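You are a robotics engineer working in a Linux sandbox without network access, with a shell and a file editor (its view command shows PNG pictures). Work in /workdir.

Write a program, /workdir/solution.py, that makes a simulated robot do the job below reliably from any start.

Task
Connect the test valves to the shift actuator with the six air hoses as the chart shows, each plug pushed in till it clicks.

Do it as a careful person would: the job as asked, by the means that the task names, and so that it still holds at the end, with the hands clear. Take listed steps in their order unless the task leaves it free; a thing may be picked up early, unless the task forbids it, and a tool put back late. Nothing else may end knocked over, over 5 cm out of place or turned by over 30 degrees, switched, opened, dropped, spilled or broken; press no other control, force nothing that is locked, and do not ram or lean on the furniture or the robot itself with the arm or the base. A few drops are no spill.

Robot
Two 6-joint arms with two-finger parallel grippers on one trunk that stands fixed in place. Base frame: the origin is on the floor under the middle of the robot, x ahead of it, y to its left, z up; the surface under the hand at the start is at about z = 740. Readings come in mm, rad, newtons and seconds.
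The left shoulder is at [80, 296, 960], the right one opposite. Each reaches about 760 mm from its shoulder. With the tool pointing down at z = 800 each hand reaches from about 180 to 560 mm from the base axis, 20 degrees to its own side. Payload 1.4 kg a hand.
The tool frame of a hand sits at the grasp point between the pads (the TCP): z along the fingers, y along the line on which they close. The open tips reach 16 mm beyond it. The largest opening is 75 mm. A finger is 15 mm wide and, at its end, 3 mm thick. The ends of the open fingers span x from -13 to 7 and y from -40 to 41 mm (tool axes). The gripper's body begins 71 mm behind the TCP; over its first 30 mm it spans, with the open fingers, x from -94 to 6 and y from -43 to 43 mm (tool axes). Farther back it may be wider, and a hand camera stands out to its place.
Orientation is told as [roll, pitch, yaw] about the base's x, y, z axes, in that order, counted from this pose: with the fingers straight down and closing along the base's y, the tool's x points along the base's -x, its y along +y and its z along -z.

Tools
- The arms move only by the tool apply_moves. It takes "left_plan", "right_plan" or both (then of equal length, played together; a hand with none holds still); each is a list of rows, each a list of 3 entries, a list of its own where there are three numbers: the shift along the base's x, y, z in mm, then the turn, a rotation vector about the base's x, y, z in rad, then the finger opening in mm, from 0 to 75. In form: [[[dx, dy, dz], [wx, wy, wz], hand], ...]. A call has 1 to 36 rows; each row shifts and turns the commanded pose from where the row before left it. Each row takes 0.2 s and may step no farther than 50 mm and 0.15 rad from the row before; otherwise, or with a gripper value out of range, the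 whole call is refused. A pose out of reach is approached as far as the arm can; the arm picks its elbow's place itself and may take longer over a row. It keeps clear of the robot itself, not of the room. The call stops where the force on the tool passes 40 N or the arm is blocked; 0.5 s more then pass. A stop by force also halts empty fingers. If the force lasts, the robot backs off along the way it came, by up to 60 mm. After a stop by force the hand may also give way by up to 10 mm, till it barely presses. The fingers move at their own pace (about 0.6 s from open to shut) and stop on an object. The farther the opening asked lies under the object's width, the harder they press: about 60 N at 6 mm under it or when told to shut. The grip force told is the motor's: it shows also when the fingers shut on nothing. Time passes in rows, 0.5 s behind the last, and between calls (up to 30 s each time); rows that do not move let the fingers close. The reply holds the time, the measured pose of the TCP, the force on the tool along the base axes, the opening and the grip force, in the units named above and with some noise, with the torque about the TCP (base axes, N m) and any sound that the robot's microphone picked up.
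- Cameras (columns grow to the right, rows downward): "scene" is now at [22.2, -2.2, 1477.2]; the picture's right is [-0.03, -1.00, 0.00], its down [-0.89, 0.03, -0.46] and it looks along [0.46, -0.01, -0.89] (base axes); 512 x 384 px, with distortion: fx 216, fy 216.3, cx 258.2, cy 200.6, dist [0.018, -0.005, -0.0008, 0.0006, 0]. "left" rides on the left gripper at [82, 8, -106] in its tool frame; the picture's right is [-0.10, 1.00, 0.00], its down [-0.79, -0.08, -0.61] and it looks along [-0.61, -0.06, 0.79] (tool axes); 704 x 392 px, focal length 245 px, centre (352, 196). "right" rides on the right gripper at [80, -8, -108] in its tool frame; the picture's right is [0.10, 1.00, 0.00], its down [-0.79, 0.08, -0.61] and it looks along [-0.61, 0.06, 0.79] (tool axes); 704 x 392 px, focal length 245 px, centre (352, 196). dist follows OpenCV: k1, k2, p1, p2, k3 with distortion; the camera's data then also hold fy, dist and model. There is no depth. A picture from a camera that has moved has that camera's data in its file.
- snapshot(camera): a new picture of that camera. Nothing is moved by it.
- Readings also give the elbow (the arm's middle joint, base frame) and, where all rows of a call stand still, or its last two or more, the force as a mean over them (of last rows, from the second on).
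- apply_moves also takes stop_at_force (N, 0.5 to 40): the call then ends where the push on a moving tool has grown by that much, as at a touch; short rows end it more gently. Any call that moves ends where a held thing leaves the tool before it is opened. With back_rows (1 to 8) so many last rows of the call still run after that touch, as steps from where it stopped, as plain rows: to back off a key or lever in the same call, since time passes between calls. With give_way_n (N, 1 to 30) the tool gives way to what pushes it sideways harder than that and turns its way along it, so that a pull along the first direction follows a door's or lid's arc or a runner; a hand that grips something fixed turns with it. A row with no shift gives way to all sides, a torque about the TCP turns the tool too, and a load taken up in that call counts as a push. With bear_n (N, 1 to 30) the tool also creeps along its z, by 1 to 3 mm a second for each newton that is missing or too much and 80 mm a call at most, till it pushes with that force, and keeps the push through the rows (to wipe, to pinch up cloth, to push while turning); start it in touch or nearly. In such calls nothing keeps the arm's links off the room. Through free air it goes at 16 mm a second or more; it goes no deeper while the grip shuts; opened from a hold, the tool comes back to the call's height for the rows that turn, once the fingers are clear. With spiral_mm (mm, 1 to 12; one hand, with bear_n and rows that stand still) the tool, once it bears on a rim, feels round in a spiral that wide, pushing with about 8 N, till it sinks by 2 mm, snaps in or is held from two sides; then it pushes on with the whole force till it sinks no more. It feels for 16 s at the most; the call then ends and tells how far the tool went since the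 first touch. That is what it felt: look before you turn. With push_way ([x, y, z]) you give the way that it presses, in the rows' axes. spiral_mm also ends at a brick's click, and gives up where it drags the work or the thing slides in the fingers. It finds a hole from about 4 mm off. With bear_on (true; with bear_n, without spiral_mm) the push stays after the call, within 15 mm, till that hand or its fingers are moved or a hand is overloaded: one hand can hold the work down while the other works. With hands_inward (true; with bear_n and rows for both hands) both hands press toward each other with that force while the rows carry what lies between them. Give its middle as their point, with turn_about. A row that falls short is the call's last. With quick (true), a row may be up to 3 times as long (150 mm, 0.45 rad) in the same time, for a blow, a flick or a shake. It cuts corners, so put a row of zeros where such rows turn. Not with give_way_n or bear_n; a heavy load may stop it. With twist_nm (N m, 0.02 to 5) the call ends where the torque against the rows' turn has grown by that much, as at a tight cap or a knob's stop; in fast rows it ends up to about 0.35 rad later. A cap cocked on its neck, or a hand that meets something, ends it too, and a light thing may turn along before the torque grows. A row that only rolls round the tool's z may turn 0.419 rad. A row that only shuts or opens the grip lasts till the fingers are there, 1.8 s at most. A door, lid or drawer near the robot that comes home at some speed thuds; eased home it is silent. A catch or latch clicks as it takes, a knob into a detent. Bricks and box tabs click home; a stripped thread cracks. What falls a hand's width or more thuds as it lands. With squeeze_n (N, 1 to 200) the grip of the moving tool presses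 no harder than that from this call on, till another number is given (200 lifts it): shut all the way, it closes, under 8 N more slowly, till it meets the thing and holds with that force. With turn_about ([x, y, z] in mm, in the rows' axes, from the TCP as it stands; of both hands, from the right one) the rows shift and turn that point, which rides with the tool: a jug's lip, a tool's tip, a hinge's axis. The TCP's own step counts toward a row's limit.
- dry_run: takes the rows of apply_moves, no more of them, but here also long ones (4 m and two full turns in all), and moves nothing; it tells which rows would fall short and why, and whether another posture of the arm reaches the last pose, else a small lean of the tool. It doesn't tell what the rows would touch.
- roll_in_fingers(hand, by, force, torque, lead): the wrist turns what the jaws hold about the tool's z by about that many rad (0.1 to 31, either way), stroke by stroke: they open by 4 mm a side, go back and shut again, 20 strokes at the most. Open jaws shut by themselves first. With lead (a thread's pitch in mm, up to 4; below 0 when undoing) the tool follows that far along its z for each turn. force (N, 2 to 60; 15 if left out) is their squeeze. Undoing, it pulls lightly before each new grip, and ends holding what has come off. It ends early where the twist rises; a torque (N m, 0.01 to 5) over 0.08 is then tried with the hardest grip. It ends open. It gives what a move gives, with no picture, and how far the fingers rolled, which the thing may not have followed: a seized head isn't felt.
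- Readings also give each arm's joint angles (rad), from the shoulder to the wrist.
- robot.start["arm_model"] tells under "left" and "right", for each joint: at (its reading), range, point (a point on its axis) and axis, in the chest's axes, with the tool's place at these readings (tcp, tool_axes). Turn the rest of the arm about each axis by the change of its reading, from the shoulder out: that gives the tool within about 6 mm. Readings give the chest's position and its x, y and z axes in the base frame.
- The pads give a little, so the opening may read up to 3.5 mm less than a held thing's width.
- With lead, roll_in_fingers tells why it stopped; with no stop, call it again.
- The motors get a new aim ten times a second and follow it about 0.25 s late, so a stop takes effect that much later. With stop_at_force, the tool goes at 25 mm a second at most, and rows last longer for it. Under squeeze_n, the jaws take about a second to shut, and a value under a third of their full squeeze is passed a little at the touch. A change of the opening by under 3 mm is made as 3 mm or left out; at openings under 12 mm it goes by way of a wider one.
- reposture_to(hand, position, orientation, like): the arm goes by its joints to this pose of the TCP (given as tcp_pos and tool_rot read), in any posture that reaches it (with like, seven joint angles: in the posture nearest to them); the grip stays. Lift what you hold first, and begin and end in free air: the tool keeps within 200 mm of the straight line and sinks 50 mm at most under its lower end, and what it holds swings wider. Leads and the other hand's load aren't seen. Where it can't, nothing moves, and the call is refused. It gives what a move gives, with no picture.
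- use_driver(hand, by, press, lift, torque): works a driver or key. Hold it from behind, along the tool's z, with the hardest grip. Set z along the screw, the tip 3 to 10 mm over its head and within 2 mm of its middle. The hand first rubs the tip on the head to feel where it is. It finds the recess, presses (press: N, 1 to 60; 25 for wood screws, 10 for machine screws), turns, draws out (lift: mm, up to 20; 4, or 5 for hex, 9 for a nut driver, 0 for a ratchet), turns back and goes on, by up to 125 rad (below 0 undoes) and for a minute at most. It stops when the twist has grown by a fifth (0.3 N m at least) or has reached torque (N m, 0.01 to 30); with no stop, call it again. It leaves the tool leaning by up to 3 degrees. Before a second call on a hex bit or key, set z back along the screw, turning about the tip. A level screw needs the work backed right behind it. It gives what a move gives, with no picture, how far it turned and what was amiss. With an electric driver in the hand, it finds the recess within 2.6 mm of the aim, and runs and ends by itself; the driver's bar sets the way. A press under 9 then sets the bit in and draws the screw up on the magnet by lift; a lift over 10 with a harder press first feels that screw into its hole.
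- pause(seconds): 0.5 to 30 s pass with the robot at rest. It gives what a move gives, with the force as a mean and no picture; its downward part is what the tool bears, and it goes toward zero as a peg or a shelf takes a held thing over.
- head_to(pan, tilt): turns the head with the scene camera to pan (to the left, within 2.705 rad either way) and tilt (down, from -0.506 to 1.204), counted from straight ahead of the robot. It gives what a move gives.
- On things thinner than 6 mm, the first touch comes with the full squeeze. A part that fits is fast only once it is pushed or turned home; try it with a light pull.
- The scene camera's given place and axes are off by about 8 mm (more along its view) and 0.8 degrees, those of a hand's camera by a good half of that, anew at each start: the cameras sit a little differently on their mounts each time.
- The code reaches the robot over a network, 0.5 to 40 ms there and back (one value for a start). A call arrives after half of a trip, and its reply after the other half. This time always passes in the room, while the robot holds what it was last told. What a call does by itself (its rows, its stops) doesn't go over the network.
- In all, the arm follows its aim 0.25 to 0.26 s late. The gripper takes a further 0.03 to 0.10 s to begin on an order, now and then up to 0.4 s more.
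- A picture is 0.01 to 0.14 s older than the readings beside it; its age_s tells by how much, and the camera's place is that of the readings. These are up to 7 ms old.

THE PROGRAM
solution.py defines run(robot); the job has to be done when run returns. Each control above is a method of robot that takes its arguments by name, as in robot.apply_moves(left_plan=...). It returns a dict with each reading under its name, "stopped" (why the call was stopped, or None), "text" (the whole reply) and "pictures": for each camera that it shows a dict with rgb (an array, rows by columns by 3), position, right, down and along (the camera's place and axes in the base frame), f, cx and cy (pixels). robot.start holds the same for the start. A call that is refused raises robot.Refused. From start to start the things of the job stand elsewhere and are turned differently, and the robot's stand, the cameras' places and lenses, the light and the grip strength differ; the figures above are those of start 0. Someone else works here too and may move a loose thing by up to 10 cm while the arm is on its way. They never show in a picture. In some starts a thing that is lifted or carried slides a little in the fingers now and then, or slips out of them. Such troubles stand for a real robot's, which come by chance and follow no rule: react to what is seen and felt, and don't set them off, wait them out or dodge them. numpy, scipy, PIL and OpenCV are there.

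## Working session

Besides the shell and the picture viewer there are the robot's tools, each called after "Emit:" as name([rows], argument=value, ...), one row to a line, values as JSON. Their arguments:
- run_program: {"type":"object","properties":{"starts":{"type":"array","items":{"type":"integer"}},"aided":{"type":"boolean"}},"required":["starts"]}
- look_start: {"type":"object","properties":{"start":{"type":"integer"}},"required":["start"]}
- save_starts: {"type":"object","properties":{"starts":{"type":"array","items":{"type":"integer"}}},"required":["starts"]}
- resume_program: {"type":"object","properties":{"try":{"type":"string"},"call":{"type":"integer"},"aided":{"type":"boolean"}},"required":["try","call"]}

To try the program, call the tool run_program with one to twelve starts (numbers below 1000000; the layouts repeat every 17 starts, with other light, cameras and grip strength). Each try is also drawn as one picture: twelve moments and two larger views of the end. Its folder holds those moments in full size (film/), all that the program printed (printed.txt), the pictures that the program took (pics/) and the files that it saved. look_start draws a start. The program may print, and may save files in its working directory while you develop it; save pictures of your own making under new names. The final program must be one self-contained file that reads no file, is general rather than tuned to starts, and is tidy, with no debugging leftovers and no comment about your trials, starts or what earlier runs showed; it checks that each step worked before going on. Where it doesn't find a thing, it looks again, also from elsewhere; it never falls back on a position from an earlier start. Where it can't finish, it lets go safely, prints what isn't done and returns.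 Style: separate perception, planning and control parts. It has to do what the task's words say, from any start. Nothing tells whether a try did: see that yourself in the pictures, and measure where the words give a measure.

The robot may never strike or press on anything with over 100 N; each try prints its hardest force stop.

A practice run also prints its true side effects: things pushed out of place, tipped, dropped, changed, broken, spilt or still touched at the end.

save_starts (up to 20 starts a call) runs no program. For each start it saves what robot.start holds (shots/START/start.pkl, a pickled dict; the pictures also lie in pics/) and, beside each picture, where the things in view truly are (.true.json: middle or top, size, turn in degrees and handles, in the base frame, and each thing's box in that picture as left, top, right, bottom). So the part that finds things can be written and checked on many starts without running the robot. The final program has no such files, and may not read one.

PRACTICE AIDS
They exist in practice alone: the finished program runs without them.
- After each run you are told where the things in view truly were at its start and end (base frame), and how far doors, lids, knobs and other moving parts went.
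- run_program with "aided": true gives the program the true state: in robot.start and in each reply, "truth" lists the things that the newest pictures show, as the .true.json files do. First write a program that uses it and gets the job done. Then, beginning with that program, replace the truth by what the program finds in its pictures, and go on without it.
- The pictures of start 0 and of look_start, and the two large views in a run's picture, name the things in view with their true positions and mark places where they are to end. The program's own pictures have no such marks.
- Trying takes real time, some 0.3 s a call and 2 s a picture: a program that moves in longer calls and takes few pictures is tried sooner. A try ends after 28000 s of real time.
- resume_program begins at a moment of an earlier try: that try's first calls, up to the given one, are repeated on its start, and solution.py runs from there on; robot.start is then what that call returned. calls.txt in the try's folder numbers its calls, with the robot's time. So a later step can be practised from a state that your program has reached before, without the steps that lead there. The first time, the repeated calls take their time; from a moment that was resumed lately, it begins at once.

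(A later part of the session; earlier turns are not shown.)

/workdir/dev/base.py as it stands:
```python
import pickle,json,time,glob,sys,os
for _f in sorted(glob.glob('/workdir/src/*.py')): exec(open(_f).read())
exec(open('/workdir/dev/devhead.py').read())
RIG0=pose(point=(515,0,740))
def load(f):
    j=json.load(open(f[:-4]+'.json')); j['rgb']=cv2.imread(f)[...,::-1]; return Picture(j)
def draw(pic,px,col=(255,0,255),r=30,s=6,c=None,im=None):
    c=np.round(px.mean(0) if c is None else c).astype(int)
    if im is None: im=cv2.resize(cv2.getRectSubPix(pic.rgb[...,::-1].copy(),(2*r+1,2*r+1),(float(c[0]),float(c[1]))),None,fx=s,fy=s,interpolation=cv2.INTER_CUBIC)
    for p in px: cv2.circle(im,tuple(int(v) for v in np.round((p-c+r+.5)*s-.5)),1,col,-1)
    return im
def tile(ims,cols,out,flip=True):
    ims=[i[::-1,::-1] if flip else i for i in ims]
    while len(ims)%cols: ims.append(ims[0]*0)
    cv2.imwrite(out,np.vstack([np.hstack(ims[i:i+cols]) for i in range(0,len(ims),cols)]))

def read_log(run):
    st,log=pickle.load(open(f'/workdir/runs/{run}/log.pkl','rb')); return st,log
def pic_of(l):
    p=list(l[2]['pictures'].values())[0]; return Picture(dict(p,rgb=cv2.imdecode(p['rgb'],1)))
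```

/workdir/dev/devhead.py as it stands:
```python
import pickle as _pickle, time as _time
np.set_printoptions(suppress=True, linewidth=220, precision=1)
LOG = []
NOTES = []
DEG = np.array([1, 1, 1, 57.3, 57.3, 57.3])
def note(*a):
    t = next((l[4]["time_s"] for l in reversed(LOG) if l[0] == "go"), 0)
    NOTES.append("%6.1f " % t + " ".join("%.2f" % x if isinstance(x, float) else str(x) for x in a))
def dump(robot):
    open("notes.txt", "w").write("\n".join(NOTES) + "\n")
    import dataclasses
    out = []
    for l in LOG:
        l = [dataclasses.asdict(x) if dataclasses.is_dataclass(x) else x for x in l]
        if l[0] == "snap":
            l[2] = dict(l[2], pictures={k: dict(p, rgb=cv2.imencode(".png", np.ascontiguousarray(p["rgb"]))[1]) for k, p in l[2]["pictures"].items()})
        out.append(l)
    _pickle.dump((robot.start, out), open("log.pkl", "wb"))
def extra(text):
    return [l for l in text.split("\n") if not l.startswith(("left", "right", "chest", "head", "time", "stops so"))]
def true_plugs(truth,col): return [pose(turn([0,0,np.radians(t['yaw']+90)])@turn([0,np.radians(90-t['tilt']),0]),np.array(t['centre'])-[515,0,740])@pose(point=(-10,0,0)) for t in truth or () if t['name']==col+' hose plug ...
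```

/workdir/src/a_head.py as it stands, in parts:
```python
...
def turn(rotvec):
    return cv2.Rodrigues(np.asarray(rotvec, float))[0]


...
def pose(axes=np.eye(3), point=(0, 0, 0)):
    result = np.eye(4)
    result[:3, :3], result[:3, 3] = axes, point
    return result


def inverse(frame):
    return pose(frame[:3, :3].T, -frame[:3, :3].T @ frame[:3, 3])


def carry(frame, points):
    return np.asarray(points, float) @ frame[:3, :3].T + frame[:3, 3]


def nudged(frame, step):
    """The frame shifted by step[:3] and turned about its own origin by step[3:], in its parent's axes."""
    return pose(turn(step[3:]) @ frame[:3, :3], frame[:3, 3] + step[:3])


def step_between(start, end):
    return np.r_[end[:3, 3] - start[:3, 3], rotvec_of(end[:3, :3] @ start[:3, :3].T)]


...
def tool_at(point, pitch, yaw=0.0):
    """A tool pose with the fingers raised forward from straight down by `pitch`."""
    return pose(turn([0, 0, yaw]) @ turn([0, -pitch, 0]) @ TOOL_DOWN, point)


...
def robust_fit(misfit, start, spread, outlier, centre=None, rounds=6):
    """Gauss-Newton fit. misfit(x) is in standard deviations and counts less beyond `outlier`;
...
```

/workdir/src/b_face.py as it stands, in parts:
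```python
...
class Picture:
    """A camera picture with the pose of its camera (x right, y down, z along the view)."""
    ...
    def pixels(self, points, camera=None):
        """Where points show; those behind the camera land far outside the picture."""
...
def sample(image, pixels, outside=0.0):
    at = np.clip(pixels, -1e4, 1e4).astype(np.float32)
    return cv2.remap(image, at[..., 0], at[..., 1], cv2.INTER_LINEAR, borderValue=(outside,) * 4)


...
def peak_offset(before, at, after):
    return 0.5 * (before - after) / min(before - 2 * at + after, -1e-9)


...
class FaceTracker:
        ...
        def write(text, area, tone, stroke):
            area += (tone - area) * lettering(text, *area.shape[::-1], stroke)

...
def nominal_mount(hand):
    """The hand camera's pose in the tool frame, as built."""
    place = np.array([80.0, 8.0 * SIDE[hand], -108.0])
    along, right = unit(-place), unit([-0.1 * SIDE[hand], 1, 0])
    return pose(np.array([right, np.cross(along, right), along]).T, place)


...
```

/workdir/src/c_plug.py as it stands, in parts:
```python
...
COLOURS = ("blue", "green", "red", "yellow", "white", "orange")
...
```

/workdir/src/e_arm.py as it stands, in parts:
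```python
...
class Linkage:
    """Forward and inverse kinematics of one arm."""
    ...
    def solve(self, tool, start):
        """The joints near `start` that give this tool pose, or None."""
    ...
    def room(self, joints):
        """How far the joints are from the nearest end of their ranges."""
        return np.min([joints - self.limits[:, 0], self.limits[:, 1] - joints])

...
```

View /workdir/v/m.png

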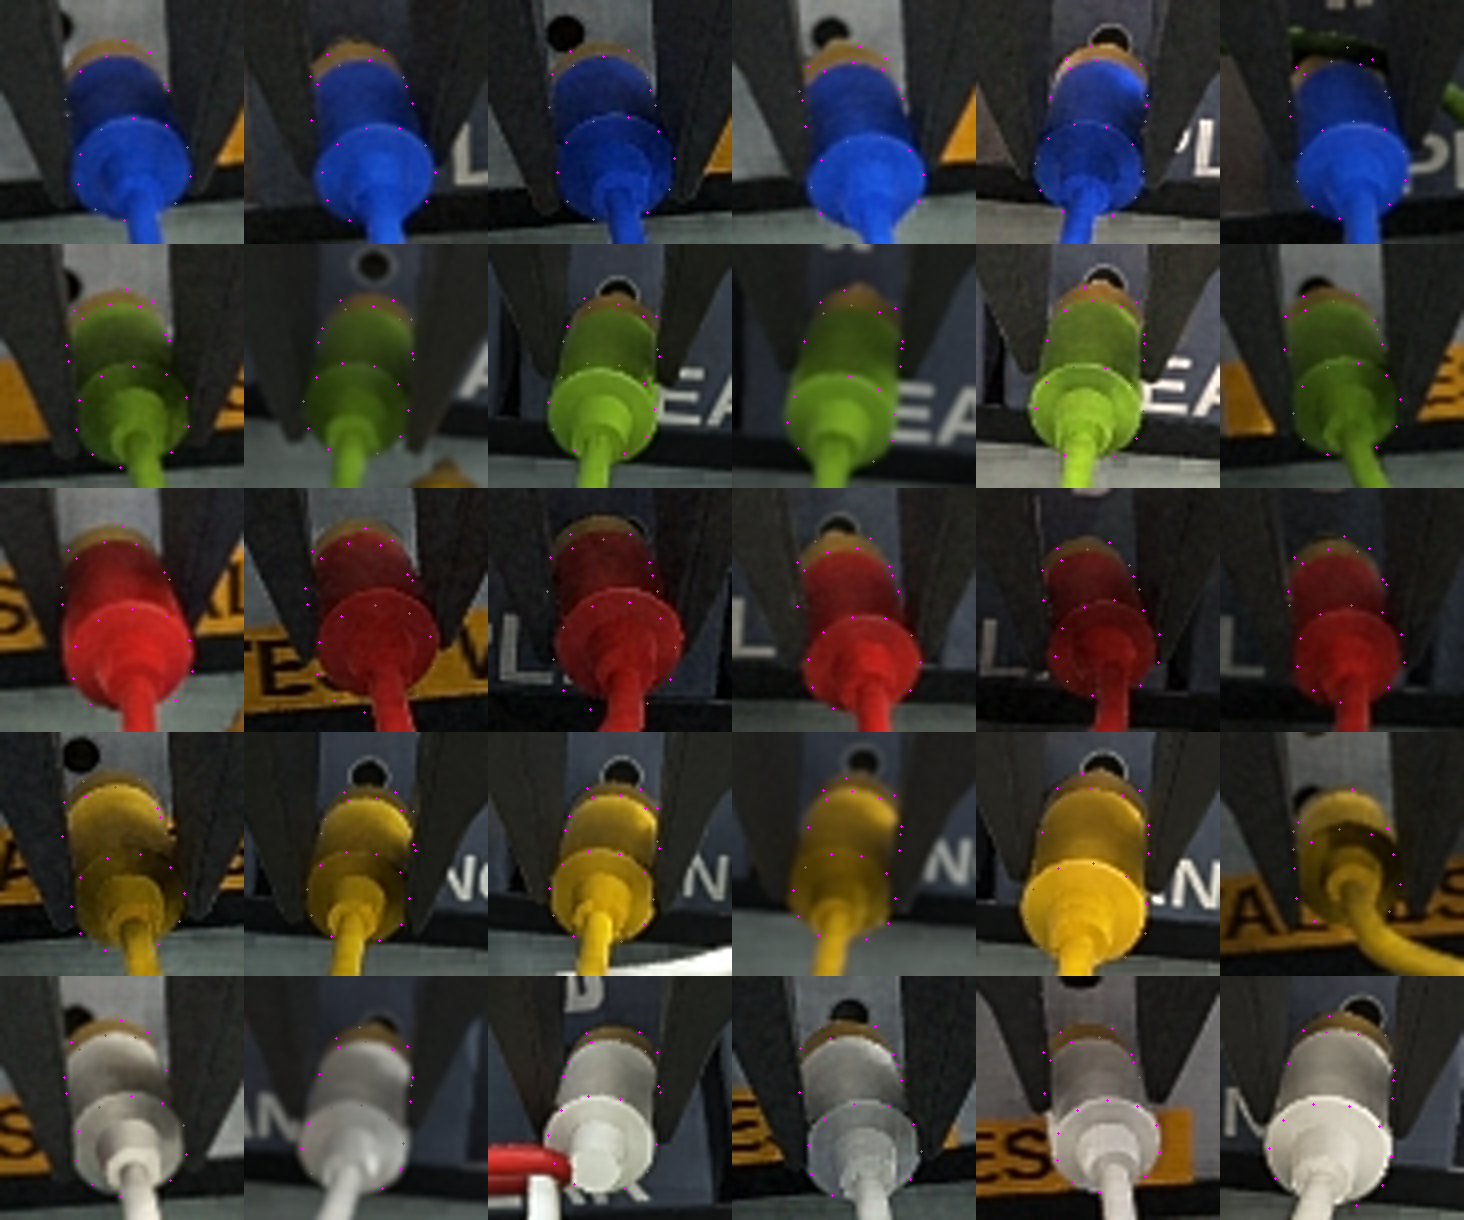

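```bash
cd /workdir; cat > dev/t25.py <<'E'
exec(open('/workdir/dev/base.py').read())
np.set_printoptions(precision=2)
D=pickle.load(open('dev/held.pkl','rb'))
TINTS={"blue":(-1,0,1),"green":(-0.5,1,-0.5),"red":(1,-1,0),"yellow":(0,1,-1),"white":(0,0,1),"orange":(1,0,-1),"brass":(1,0,-1)}
RIMS=np.array([(17,8.0),(11,8.0),(-10.4,8.0)])
def outline(eye,top=1.25,low=(1.3,2.6),R=RIMS):
    toward=np.arctan2(eye[1],eye[2])
    e=[(*R[0],a,0) for a in np.linspace(-1.0,1.0,12) if abs(a)>.3]+[(*R[1],a,1) for a in np.linspace(-top,top,14)]+[(*R[2],s*a,2) for s in(-1,1) for a in np.linspace(*low,8)]
    x,r,a,k=np.array(e).T; s,c=np.sin(a+toward),np.cos(a+toward)
    P=np.stack([x,r*s,r*c],1); n=np.cross(np.stack([0*x,c,-s],1),P-eye); n/=np.linalg.norm(n,axis=1,keepdims=True)
    n*=np.sign((n[:,1:]*P[:,1:]).sum(1))[:,None]
    return P,n,k.astype(int)
def fit(pic,cam,col,exp,R=RIMS):
    rgb=pic.rgb.astype(np.float32); maps=[np.maximum(rgb@np.float32(TINTS[n]),0) for n in('brass',col)]
    def val(px,k): return np.where((k==0)[:,None],sample(maps[0],px),sample(maps[1],px))
    def geo(plug):
        C=inverse(plug)@cam; P,n,k=outline(C[:3,3],R=R); px=pic.pixels(P,C); out=pic.pixels(P+n,C)-px
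        return P,px,out/np.linalg.norm(out,axis=1,keepdims=True),k
    def contrast(spots,out,k,d=1.5):
        a,b=val(spots-d*out[:,None],k),val(spots+d*out[:,None],k); return (a-b)/(a+b+20)
    best=None
    for pitch in np.radians(np.arange(-12,12.1,3)):
        plug=exp@pose(turn([0,pitch,0])); P,px,out,k=geo(plug)
        sh=np.stack(np.meshgrid(np.arange(-3,3.1,1),np.arange(-9,9.1,1)),-1).reshape(-1,2)
        sc=np.clip(contrast(px[:,None]+sh,out,k),-.5,.4).mean(0)-.3*pitch**2
        if best is None or sc.max()>best[0]:
            depth=carry(inverse(cam),plug[:3,3])[2]
            best=sc.max(),nudged(plug,np.r_[cam[:3,:2]@sh[sc.argmax()]*depth/pic.focal[0],0,0,0])
    score,plug=best
    for search in(2.,1.5):
        P,px,out,k=geo(plug); steps=np.arange(-search-1,search+1.1,.5); spots=px[:,None]+steps[:,None]*out[:,None]
        v=val(spots,k); sl=v[:,:-2]-v[:,2:]; b=sl[:,1:-1].argmax(1)+1; ar=np.take_along_axis(sl,b[:,None]+[-1,0,1],1)
        off=steps[b+1]+.5*np.clip([peak_offset(*t) for t in ar],-1,1); noise=.25+3/(np.maximum(ar[:,1],0)+.1); E=px+off[:,None]*out
        f=lambda s:((pic.pixels(P,inverse(exp@nudged(np.eye(4),s))@cam)-E)*out).sum(1)/noise
        s,_=robust_fit(f,step_between(np.eye(4),inverse(exp)@plug),[1.5,1.5,1.5,.001,.1,.03],1.5,np.zeros(6),4); plug=exp@nudged(np.eye(4),s)
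    return score,plug,((E-pic.pixels(P,inverse(plug)@cam))*out).sum(1),k
rng=np.random.default_rng(0); res=[]
for run,pick,n,hand,col,p,cam,tool,P in D:
    if carry(P,[31,0,0])[0]>1: continue
    pic=Picture(dict(p,rgb=cv2.imdecode(p['rgb'],1)))
    exp=P@nudged(np.eye(4),rng.normal(size=6)*[1,.5,1,0,.04,.01])
    sc,plug,r,k=fit(pic,cam,col,exp)
    t0=carry(P,[31,0,0]); t=carry(plug,[31,0,0]); ray=t-cam[:3,3]; e=t+ray*(t0[0]-t[0])/ray[0]-t0
    res.append((col,run,pick,sc,e[1],e[2],t[0]-t0[0],*(step_between(P,plug)*DEG)[4:],*[np.median(r[k==i]) for i in range(3)],*carry(inverse(cam),t)[:2]/carry(inverse(cam),t)[2]*155))
for col in COLOURS[:5]:
    A=np.array([r[3:] for r in res if r[0]==col]); print(col,len(A),'med',np.median(A,0)[:9],'mad',(1.48*np.median(abs(A-np.median(A,0)),0))[:6],'min sc',np.sort(A[:,0])[:3],'n>1.2',(np.hypot(A[:,1],A[:,2])>1.2).sum())
    import itertools
    print('   within pick',np.median([np.std(np.array([r[-2:] for r in g]),0) for g in [list(g) for _,g in itertools.groupby([r for r in res if r[0]==col],key=lambda r:r[1:3])] if len(g)>2],0))
E
python dev/t25.py
```

```text
blue 70 med [ 0.4   0.08 -0.37  2.18  0.47  0.09  0.66 -0.19 -0.02] mad [0.   0.38 0.55 1.32 1.42 0.53] min sc [0.35 0.35 0.35] n>1.2 9
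   within pick [0.08 0.21]
green 64 med [ 0.4   0.19 -0.59  1.13  1.42  0.27 -0.04 -0.01 -0.14] mad [0.01 0.44 0.57 0.65 0.74 0.52] min sc [0.34 0.34 0.34] n>1.2 12
   within pick [0.05 0.14]
red 58 med [ 0.38 -0.19 -0.81  0.82  2.27 -0.44 -0.05 -0.05 -0.02] mad [0.02 0.36 0.63 0.58 0.98 0.41] min sc [0.34 0.34 0.35] n>1.2 17
   within pick [0.12 0.15]
yellow 46 med [ 0.39  0.11 -0.87  0.86  2.09 -0.07 -1.41  0.16 -0.13] mad [0.01 0.47 0.35 1.19 0.77 0.75] min sc [0.32 0.35 0.35] n>1.2 12
   within pick [0.12 0.21]
white 51 med [ 0.37  0.15 -0.4   0.38  1.43  0.07  0.07 -0.04  0.02] mad [0.03 0.32 0.7  1.38 1.68 0.5 ] min sc [0.29 0.32 0.33] n>1.2 7
   within pick [0.07 0.16]
```

```bash
cd /workdir; python - <<'E'
s=open('dev/t25.py').read()
s=s.replace("e=[(*R[0],a,0) for a in np.linspace(-1.0,1.0,12) if abs(a)>.3]+","e=")
s=s.replace("RIMS=np.array([(17,8.0),(11,8.0),(-10.4,8.0)])","RIMS=np.array([(17,8.0),eval(sys.argv[1]),eval(sys.argv[2])])").replace("for i in range(3)]","for i in (1,1,2)]").replace("linspace(-top,top,14)","linspace(-top,top,18)")
open('dev/t26.py','w').write(s)
E
for a in "(11,8) (-10.4,8)" "(10,8) (-10,8)" "(10.4,7.9) (-10,7.9)"; do echo $a; python dev/t26.py $a | grep -v within | cut -c1-150; done
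```

```text
(11,8) (-10.4,8)
blue 70 med [ 0.4  -0.1  -1.19  1.41  2.01 -0.24 -0.03 -0.03 -0.04] mad [0.   0.48 0.57 1.11 1.03 0.63] min sc [0.39 0.39 0.39] n>1.2 40
green 64 med [ 0.39  0.1  -0.44  1.16  1.4   0.08 -0.02 -0.02 -0.14] mad [0.01 0.4  0.7  0.98 0.94 0.56] min sc [0.33 0.33 0.33] n>1.2 10
red 58 med [ 0.38 -0.3  -0.53  0.8   2.01 -0.55 -0.03 -0.03 -0.03] mad [0.02 0.5  0.93 0.52 0.96 0.63] min sc [0.34 0.34 0.34] n>1.2 25
yellow 46 med [ 0.4   0.15  0.28  1.56  0.01  0.06 -0.02 -0.02 -0.13] mad [0.   0.46 0.77 1.2  1.59 0.67] min sc [0.31 0.34 0.35] n>1.2 15
white 51 med [ 0.36  0.19 -0.6   0.27  1.88  0.06 -0.01 -0.01  0.01] mad [0.03 0.38 0.78 1.35 2.03 0.49] min sc [0.26 0.31 0.31] n>1.2 11
(10,8) (-10,8)
blue 70 med [ 0.4   0.14  0.08  1.11 -0.19  0.06 -0.03 -0.03 -0.01] mad [0.   0.68 0.64 1.03 1.21 0.69] min sc [0.39 0.39 0.39] n>1.2 13
green 64 med [ 0.39  0.16  0.9   1.02 -0.9   0.04 -0.02 -0.02 -0.11] mad [0.01 0.44 0.78 0.92 0.98 0.66] min sc [0.32 0.33 0.33] n>1.2 27
red 58 med [ 0.38 -0.1   0.32  0.56  0.53 -0.09 -0.02 -0.02 -0.02] mad [0.02 0.47 0.86 0.66 0.91 0.63] min sc [0.33 0.34 0.34] n>1.2 9
yellow 46 med [ 0.39  0.17  1.49  1.38 -2.05  0.12 -0.02 -0.02 -0.1 ] mad [0.01 0.47 0.86 1.46 1.57 0.56] min sc [0.31 0.34 0.34] n>1.2 32
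white 51 med [ 0.36  0.14  0.97 -0.22 -0.62  0.07 -0.01 -0.01  0.02] mad [0.03 0.35 0.74 1.51 1.99 0.59] min sc [0.26 0.32 0.32] n>1.2 22
(10.4,7.9) (-10,7.9)
blue 70 med [ 0.4   0.05 -0.17  0.26  0.23 -0.03 -0.03 -0.03  0.01] mad [0.   0.62 0.73 1.37 1.62 0.68] min sc [0.39 0.39 0.39] n>1.2 13
green 64 med [ 0.39  0.12  0.82  0.68 -0.9   0.08 -0.01 -0.01 -0.07] mad [0.01 0.45 0.8  1.07 0.97 0.7 ] min sc [0.33 0.33 0.33] n>1.2 26
red 58 med [ 0.38 -0.14  0.15 -0.36  0.72 -0.23 -0.03 -0.03  0.03] mad [0.02 0.46 0.86 0.68 1.21 0.57] min sc [0.33 0.34 0.34] n>1.2 8
yellow 46 med [ 0.4   0.14  1.5   1.1  -2.16  0.09 -0.02 -0.02 -0.1 ] mad [0.01 0.46 0.73 1.59 1.28 0.5 ] min sc [0.31 0.34 0.34] n>1.2 35
white 51 med [ 0.37  0.08  0.86 -1.06 -0.21  0.06  0.    0.    0.06] mad [0.02 0.29 0.92 1.11 2.32 0.57] min sc [0.27 0.32 0.32] n>1.2 20
```

```bash
cd /workdir; cat dev/t18.py; grep -h "hover\|near" runs/015_start4/notes.txt | head -24 | cut -c1-170
```

```text
exec(open('/workdir/dev/base.py').read())
V=pickle.load(open('dev/views2.pkl','rb')); good={c:[] for c in COLOURS}; bad=[]; miss=[]; t0=time.time(); ims=[]
def true_plug(t): return pose(turn([0,0,np.radians(t['yaw']+90)]),np.array(t['centre'])-[515,0,740])@pose(point=(-10,0,0))
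for i,k,h,pd,cam,T in V:
    if cam[2,3]<200: continue
    p=Picture(pd); S=PlugSight(p,cam); ALL=distinct([f for col in COLOURS for f in S.find_lying(col)])
    for col in COLOURS:
        F=[(f.score,f.plug) for f in ALL if f.colour==col]; P=[true_plug(t) for t in T if t['name'].startswith(col)]
        for sc,Q in F:
            if any(np.linalg.norm(Q[:3,3]-x[:3,3])<5 and abs(wrap(heading_of(Q)-heading_of(x)))<.15 for x in P) or (col=='orange' and Q[1,3]<-150): good[col].append(sc)
            else: bad.append((sc,col,i,k,h,Q[:2,3],draw(p,S._outline(Q)[1],r=26,s=3)))
        for x in P:
            px=S._outline(x)[1]
            if p.holds(px).all() and not any(np.linalg.norm(Q[:3,3]-x[:3,3])<5 for _,Q in F) and sample(p.gray,px[None]).mean()>75: miss.append(draw(p,px,r=26,s=3))
print(time.time()-t0,len(miss),len(bad)); np.set_printoptions(precision=2)
for c in good: print(c,len(good[c]),np.percentile(good[c],[0,5,20,50]))
bad.sort(key=lambda b:-b[0])
for b in bad[:20]: print(b[:6])
tile([b[6] for b in bad[:20]]+miss[:20],10,'v/m.png')
  25.0 hover 0.91613334 [-0.2  0.1  0.1 -0.   0.5  0.1] [ 0.7  0.4 -0.  -0.   0.5  0.5]
  27.1 near 0.7315184 [ 0.2  0.2  0.1 -0.2  2.1  0.6] tool [-1.8 -1.6 32.5 -0.1 -0.7 -0.2]
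  28.4 near 0.13014746 [-0.6  0.1  0.7 -0.3  2.6  0.4] tool [ 0.4 -1.1 13.  -0.2 -0.5  0.1]
  38.0 hover 0.8614067 [-0.2  0.5 -0.1  0.1  0.6 -1. ] [ 0.2  0.2 -0.3  0.1  0.5  0.4]
  39.8 near 0.7178005 [-1.6  0.7  1.4  0.6  2.8  0. ] tool [ 0.8  2.6 30.3 -0.2 -1.4  0.6]
  41.2 near 0.16987333 [-1.7  0.8  1.2  0.5  2.7  0.2] tool [ 1.   0.4 12.  -0.1  0.4 -0.5]
  52.3 hover 0.9034193 [-0.3  0.1  0.3  0.   0.6  0.5] [ 0.9 -0.5 -0.   0.   0.6 -0.1]
  54.3 near 0.8603323 [-0.4 -0.6  1.1  0.   2.1  0.8] tool [ 1.1 -5.9 25.9 -0.8 -0.3 -0.8]
  55.6 near 0.8487206 [-0.4 -0.4  0.8  0.   2.6  0.7] tool [ 1.3 -2.8 14.  -0.4 -0.6  0. ]
  82.2 hover 0.8805448 [-0.2  0.1  0.1  0.   0.4  0.6] [ 0.8 -0.3 -0.2  0.   0.6 -0.1]
  84.0 near 0.8296686 [-0.7 -0.1  1.2  0.   2.3 -0.3] tool [ 0.7  2.8 31.1 -0.2 -1.   0.4]
  85.4 near 0.82172203 [ 0.4 -0.3  0.   0.   1.9 -0.6] tool [-2.3  0.1 13.8 -0.   0.4  0.4]
 113.6 hover 0.9423281 [ 0.8 -1.  -1.1 -0.   0.   0.9] [ 1.4  0.3 -0.7 -0.   0.2  0.1]
 115.5 near 0.8864147 [ 0.5  0.2  0.  -0.2  1.1 -0.1] tool [-0.8 -3.5 33.8 -0.2 -1.  -0.6]
 116.9 near 0.87084645 [-0.8 -0.1  0.7 -0.2  1.5 -0. ] tool [ 1.5 -2.6 15.7 -0.4 -1.1 -0.6]
 145.9 hover 0.7849918 [ 0.2 -0.3 -0.5 -0.1  0.4  1.2] [ 0.4  0.7 -0.6 -0.1  0.3 -0.7]
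 148.0 near 0.69856894 [-0.5  0.6  0.2 -0.2  1.4 -0.8] tool [ 8.6  2.4 33.6  0.5 -2.5  0.9]
 149.8 near 0.6746317 [-0.4  0.5  0.1 -0.2  1.6  0.5] tool [ 6.4  1.9 18.1 -0.1 -2.3 -0.2]
 163.4 hover 0.9526028 [-0.5 -0.1  0.2 -0.   0.3  0.4] [ 0.7  0.3  0.1 -0.   0.5  0.3]
 165.5 near 0.7683655 [ 0.2  0.2  0.4 -0.2  2.5  0.5] tool [ 3.5 -3.6 35.3  0.3 -2.4 -0.7]
 167.0 near 0.17998002 [-0.5  0.1  0.6 -0.3  2.7  0.8] tool [ 5.8 -2.4 15.  -0.1 -1.  -0.7]
 177.3 hover 0.88055 [-0.4  0.3  0.1  0.1  0.5  0.1] [ 0.1  0.2 -0.1  0.1  0.6  0.5]
 179.4 near 0.8088561 [-1.7  0.8  1.5  0.6  3.  -0.1] tool [ 7.2  1.3 38.4 -1.1 -3.4  1.1]
 180.8 near 0.39570478 [-2.5  0.9  1.7  0.6  3.   0.3] tool [ 2.9  2.  13.4  0.  -0.6  0. ]
```

```bash
cd /workdir; cat > dev/t27.py <<'E'
exec(open('/workdir/dev/base.py').read())
np.set_printoptions(precision=2)
st,log=read_log('015_start10'); w=75; P={75:[],28:[]}
for l in log:
    if l[0]=='go' and l[1]=='left': w=l[4]['left_gripper_width']
    if l[0]=='snap' and l[1]=='left':
        if w>70: P[75].append(pic_of(l))
        elif 24<w<30: P[28].append(pic_of(l))
M={k:np.percentile([p.gray for p in v],85,axis=0) for k,v in P.items()}
cv2.imwrite('v/m.png',np.vstack([np.hstack([M[75],M[28]]),np.hstack([P[75][0].rgb[...,::-1].mean(-1),P[28][-1].rgb.mean(-1)])]))
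pic=P[28][0]; L=Linkage(st["arm_model"]['left'],pose(np.array(st["chest axes"]).T,st["chest position"]))
X,Y=np.meshgrid(np.arange(-270,-10,10.),np.arange(-20,481,10.)); G=np.stack([X,Y,X*0+8],-1)
free=cv2.erode((M[28]>60).astype(np.float32),np.ones((15,15)),borderValue=0); res=[]
for x in range(-260,-99,20):
  for y in (200,260,320):
    for z in (180,210,240,270,300):
      for pitch in (-.3,-.15,0,.15,.3):
        for yaw in (0,):
          T=tool_at((x,y,z),pitch,yaw); cam=T@nominal_mount('left'); v=sample(free,pic.pixels(G,cam)).mean()
          if v>.85:
            q=L.solve(RIG0@T,L.rest)
            if q is not None and L.room(q)>.1: res.append((round(float(v),3),x,y,z,pitch,round(float(L.room(q)),2)))
for r in sorted(res,reverse=True)[:14]: print(r)
E
python dev/t27.py
```

```text
(0.986, -240, 320, 300, 0.15, 0.1)
(0.982, -240, 260, 300, 0.15, 0.1)
(0.982, -260, 320, 270, 0.3, 0.31)
(0.98, -260, 320, 240, 0.3, 0.42)
(0.973, -220, 320, 300, 0.15, 0.11)
(0.973, -240, 320, 270, 0.15, 0.22)
(0.972, -260, 260, 240, 0.3, 0.42)
(0.971, -260, 260, 270, 0.3, 0.31)
(0.97, -240, 260, 270, 0.15, 0.22)
(0.969, -220, 320, 270, 0.15, 0.23)
(0.965, -240, 200, 270, 0.15, 0.22)
(0.965, -260, 320, 300, 0.3, 0.2)
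(0.962, -260, 320, 210, 0.3, 0.54)
(0.962, -260, 200, 240, 0.3, 0.43)[ WARN:0@0.943] global loadsave.cpp:1063 imwrite_ Unsupported depth image for selected encoder is fallbacked to CV_8U.
```

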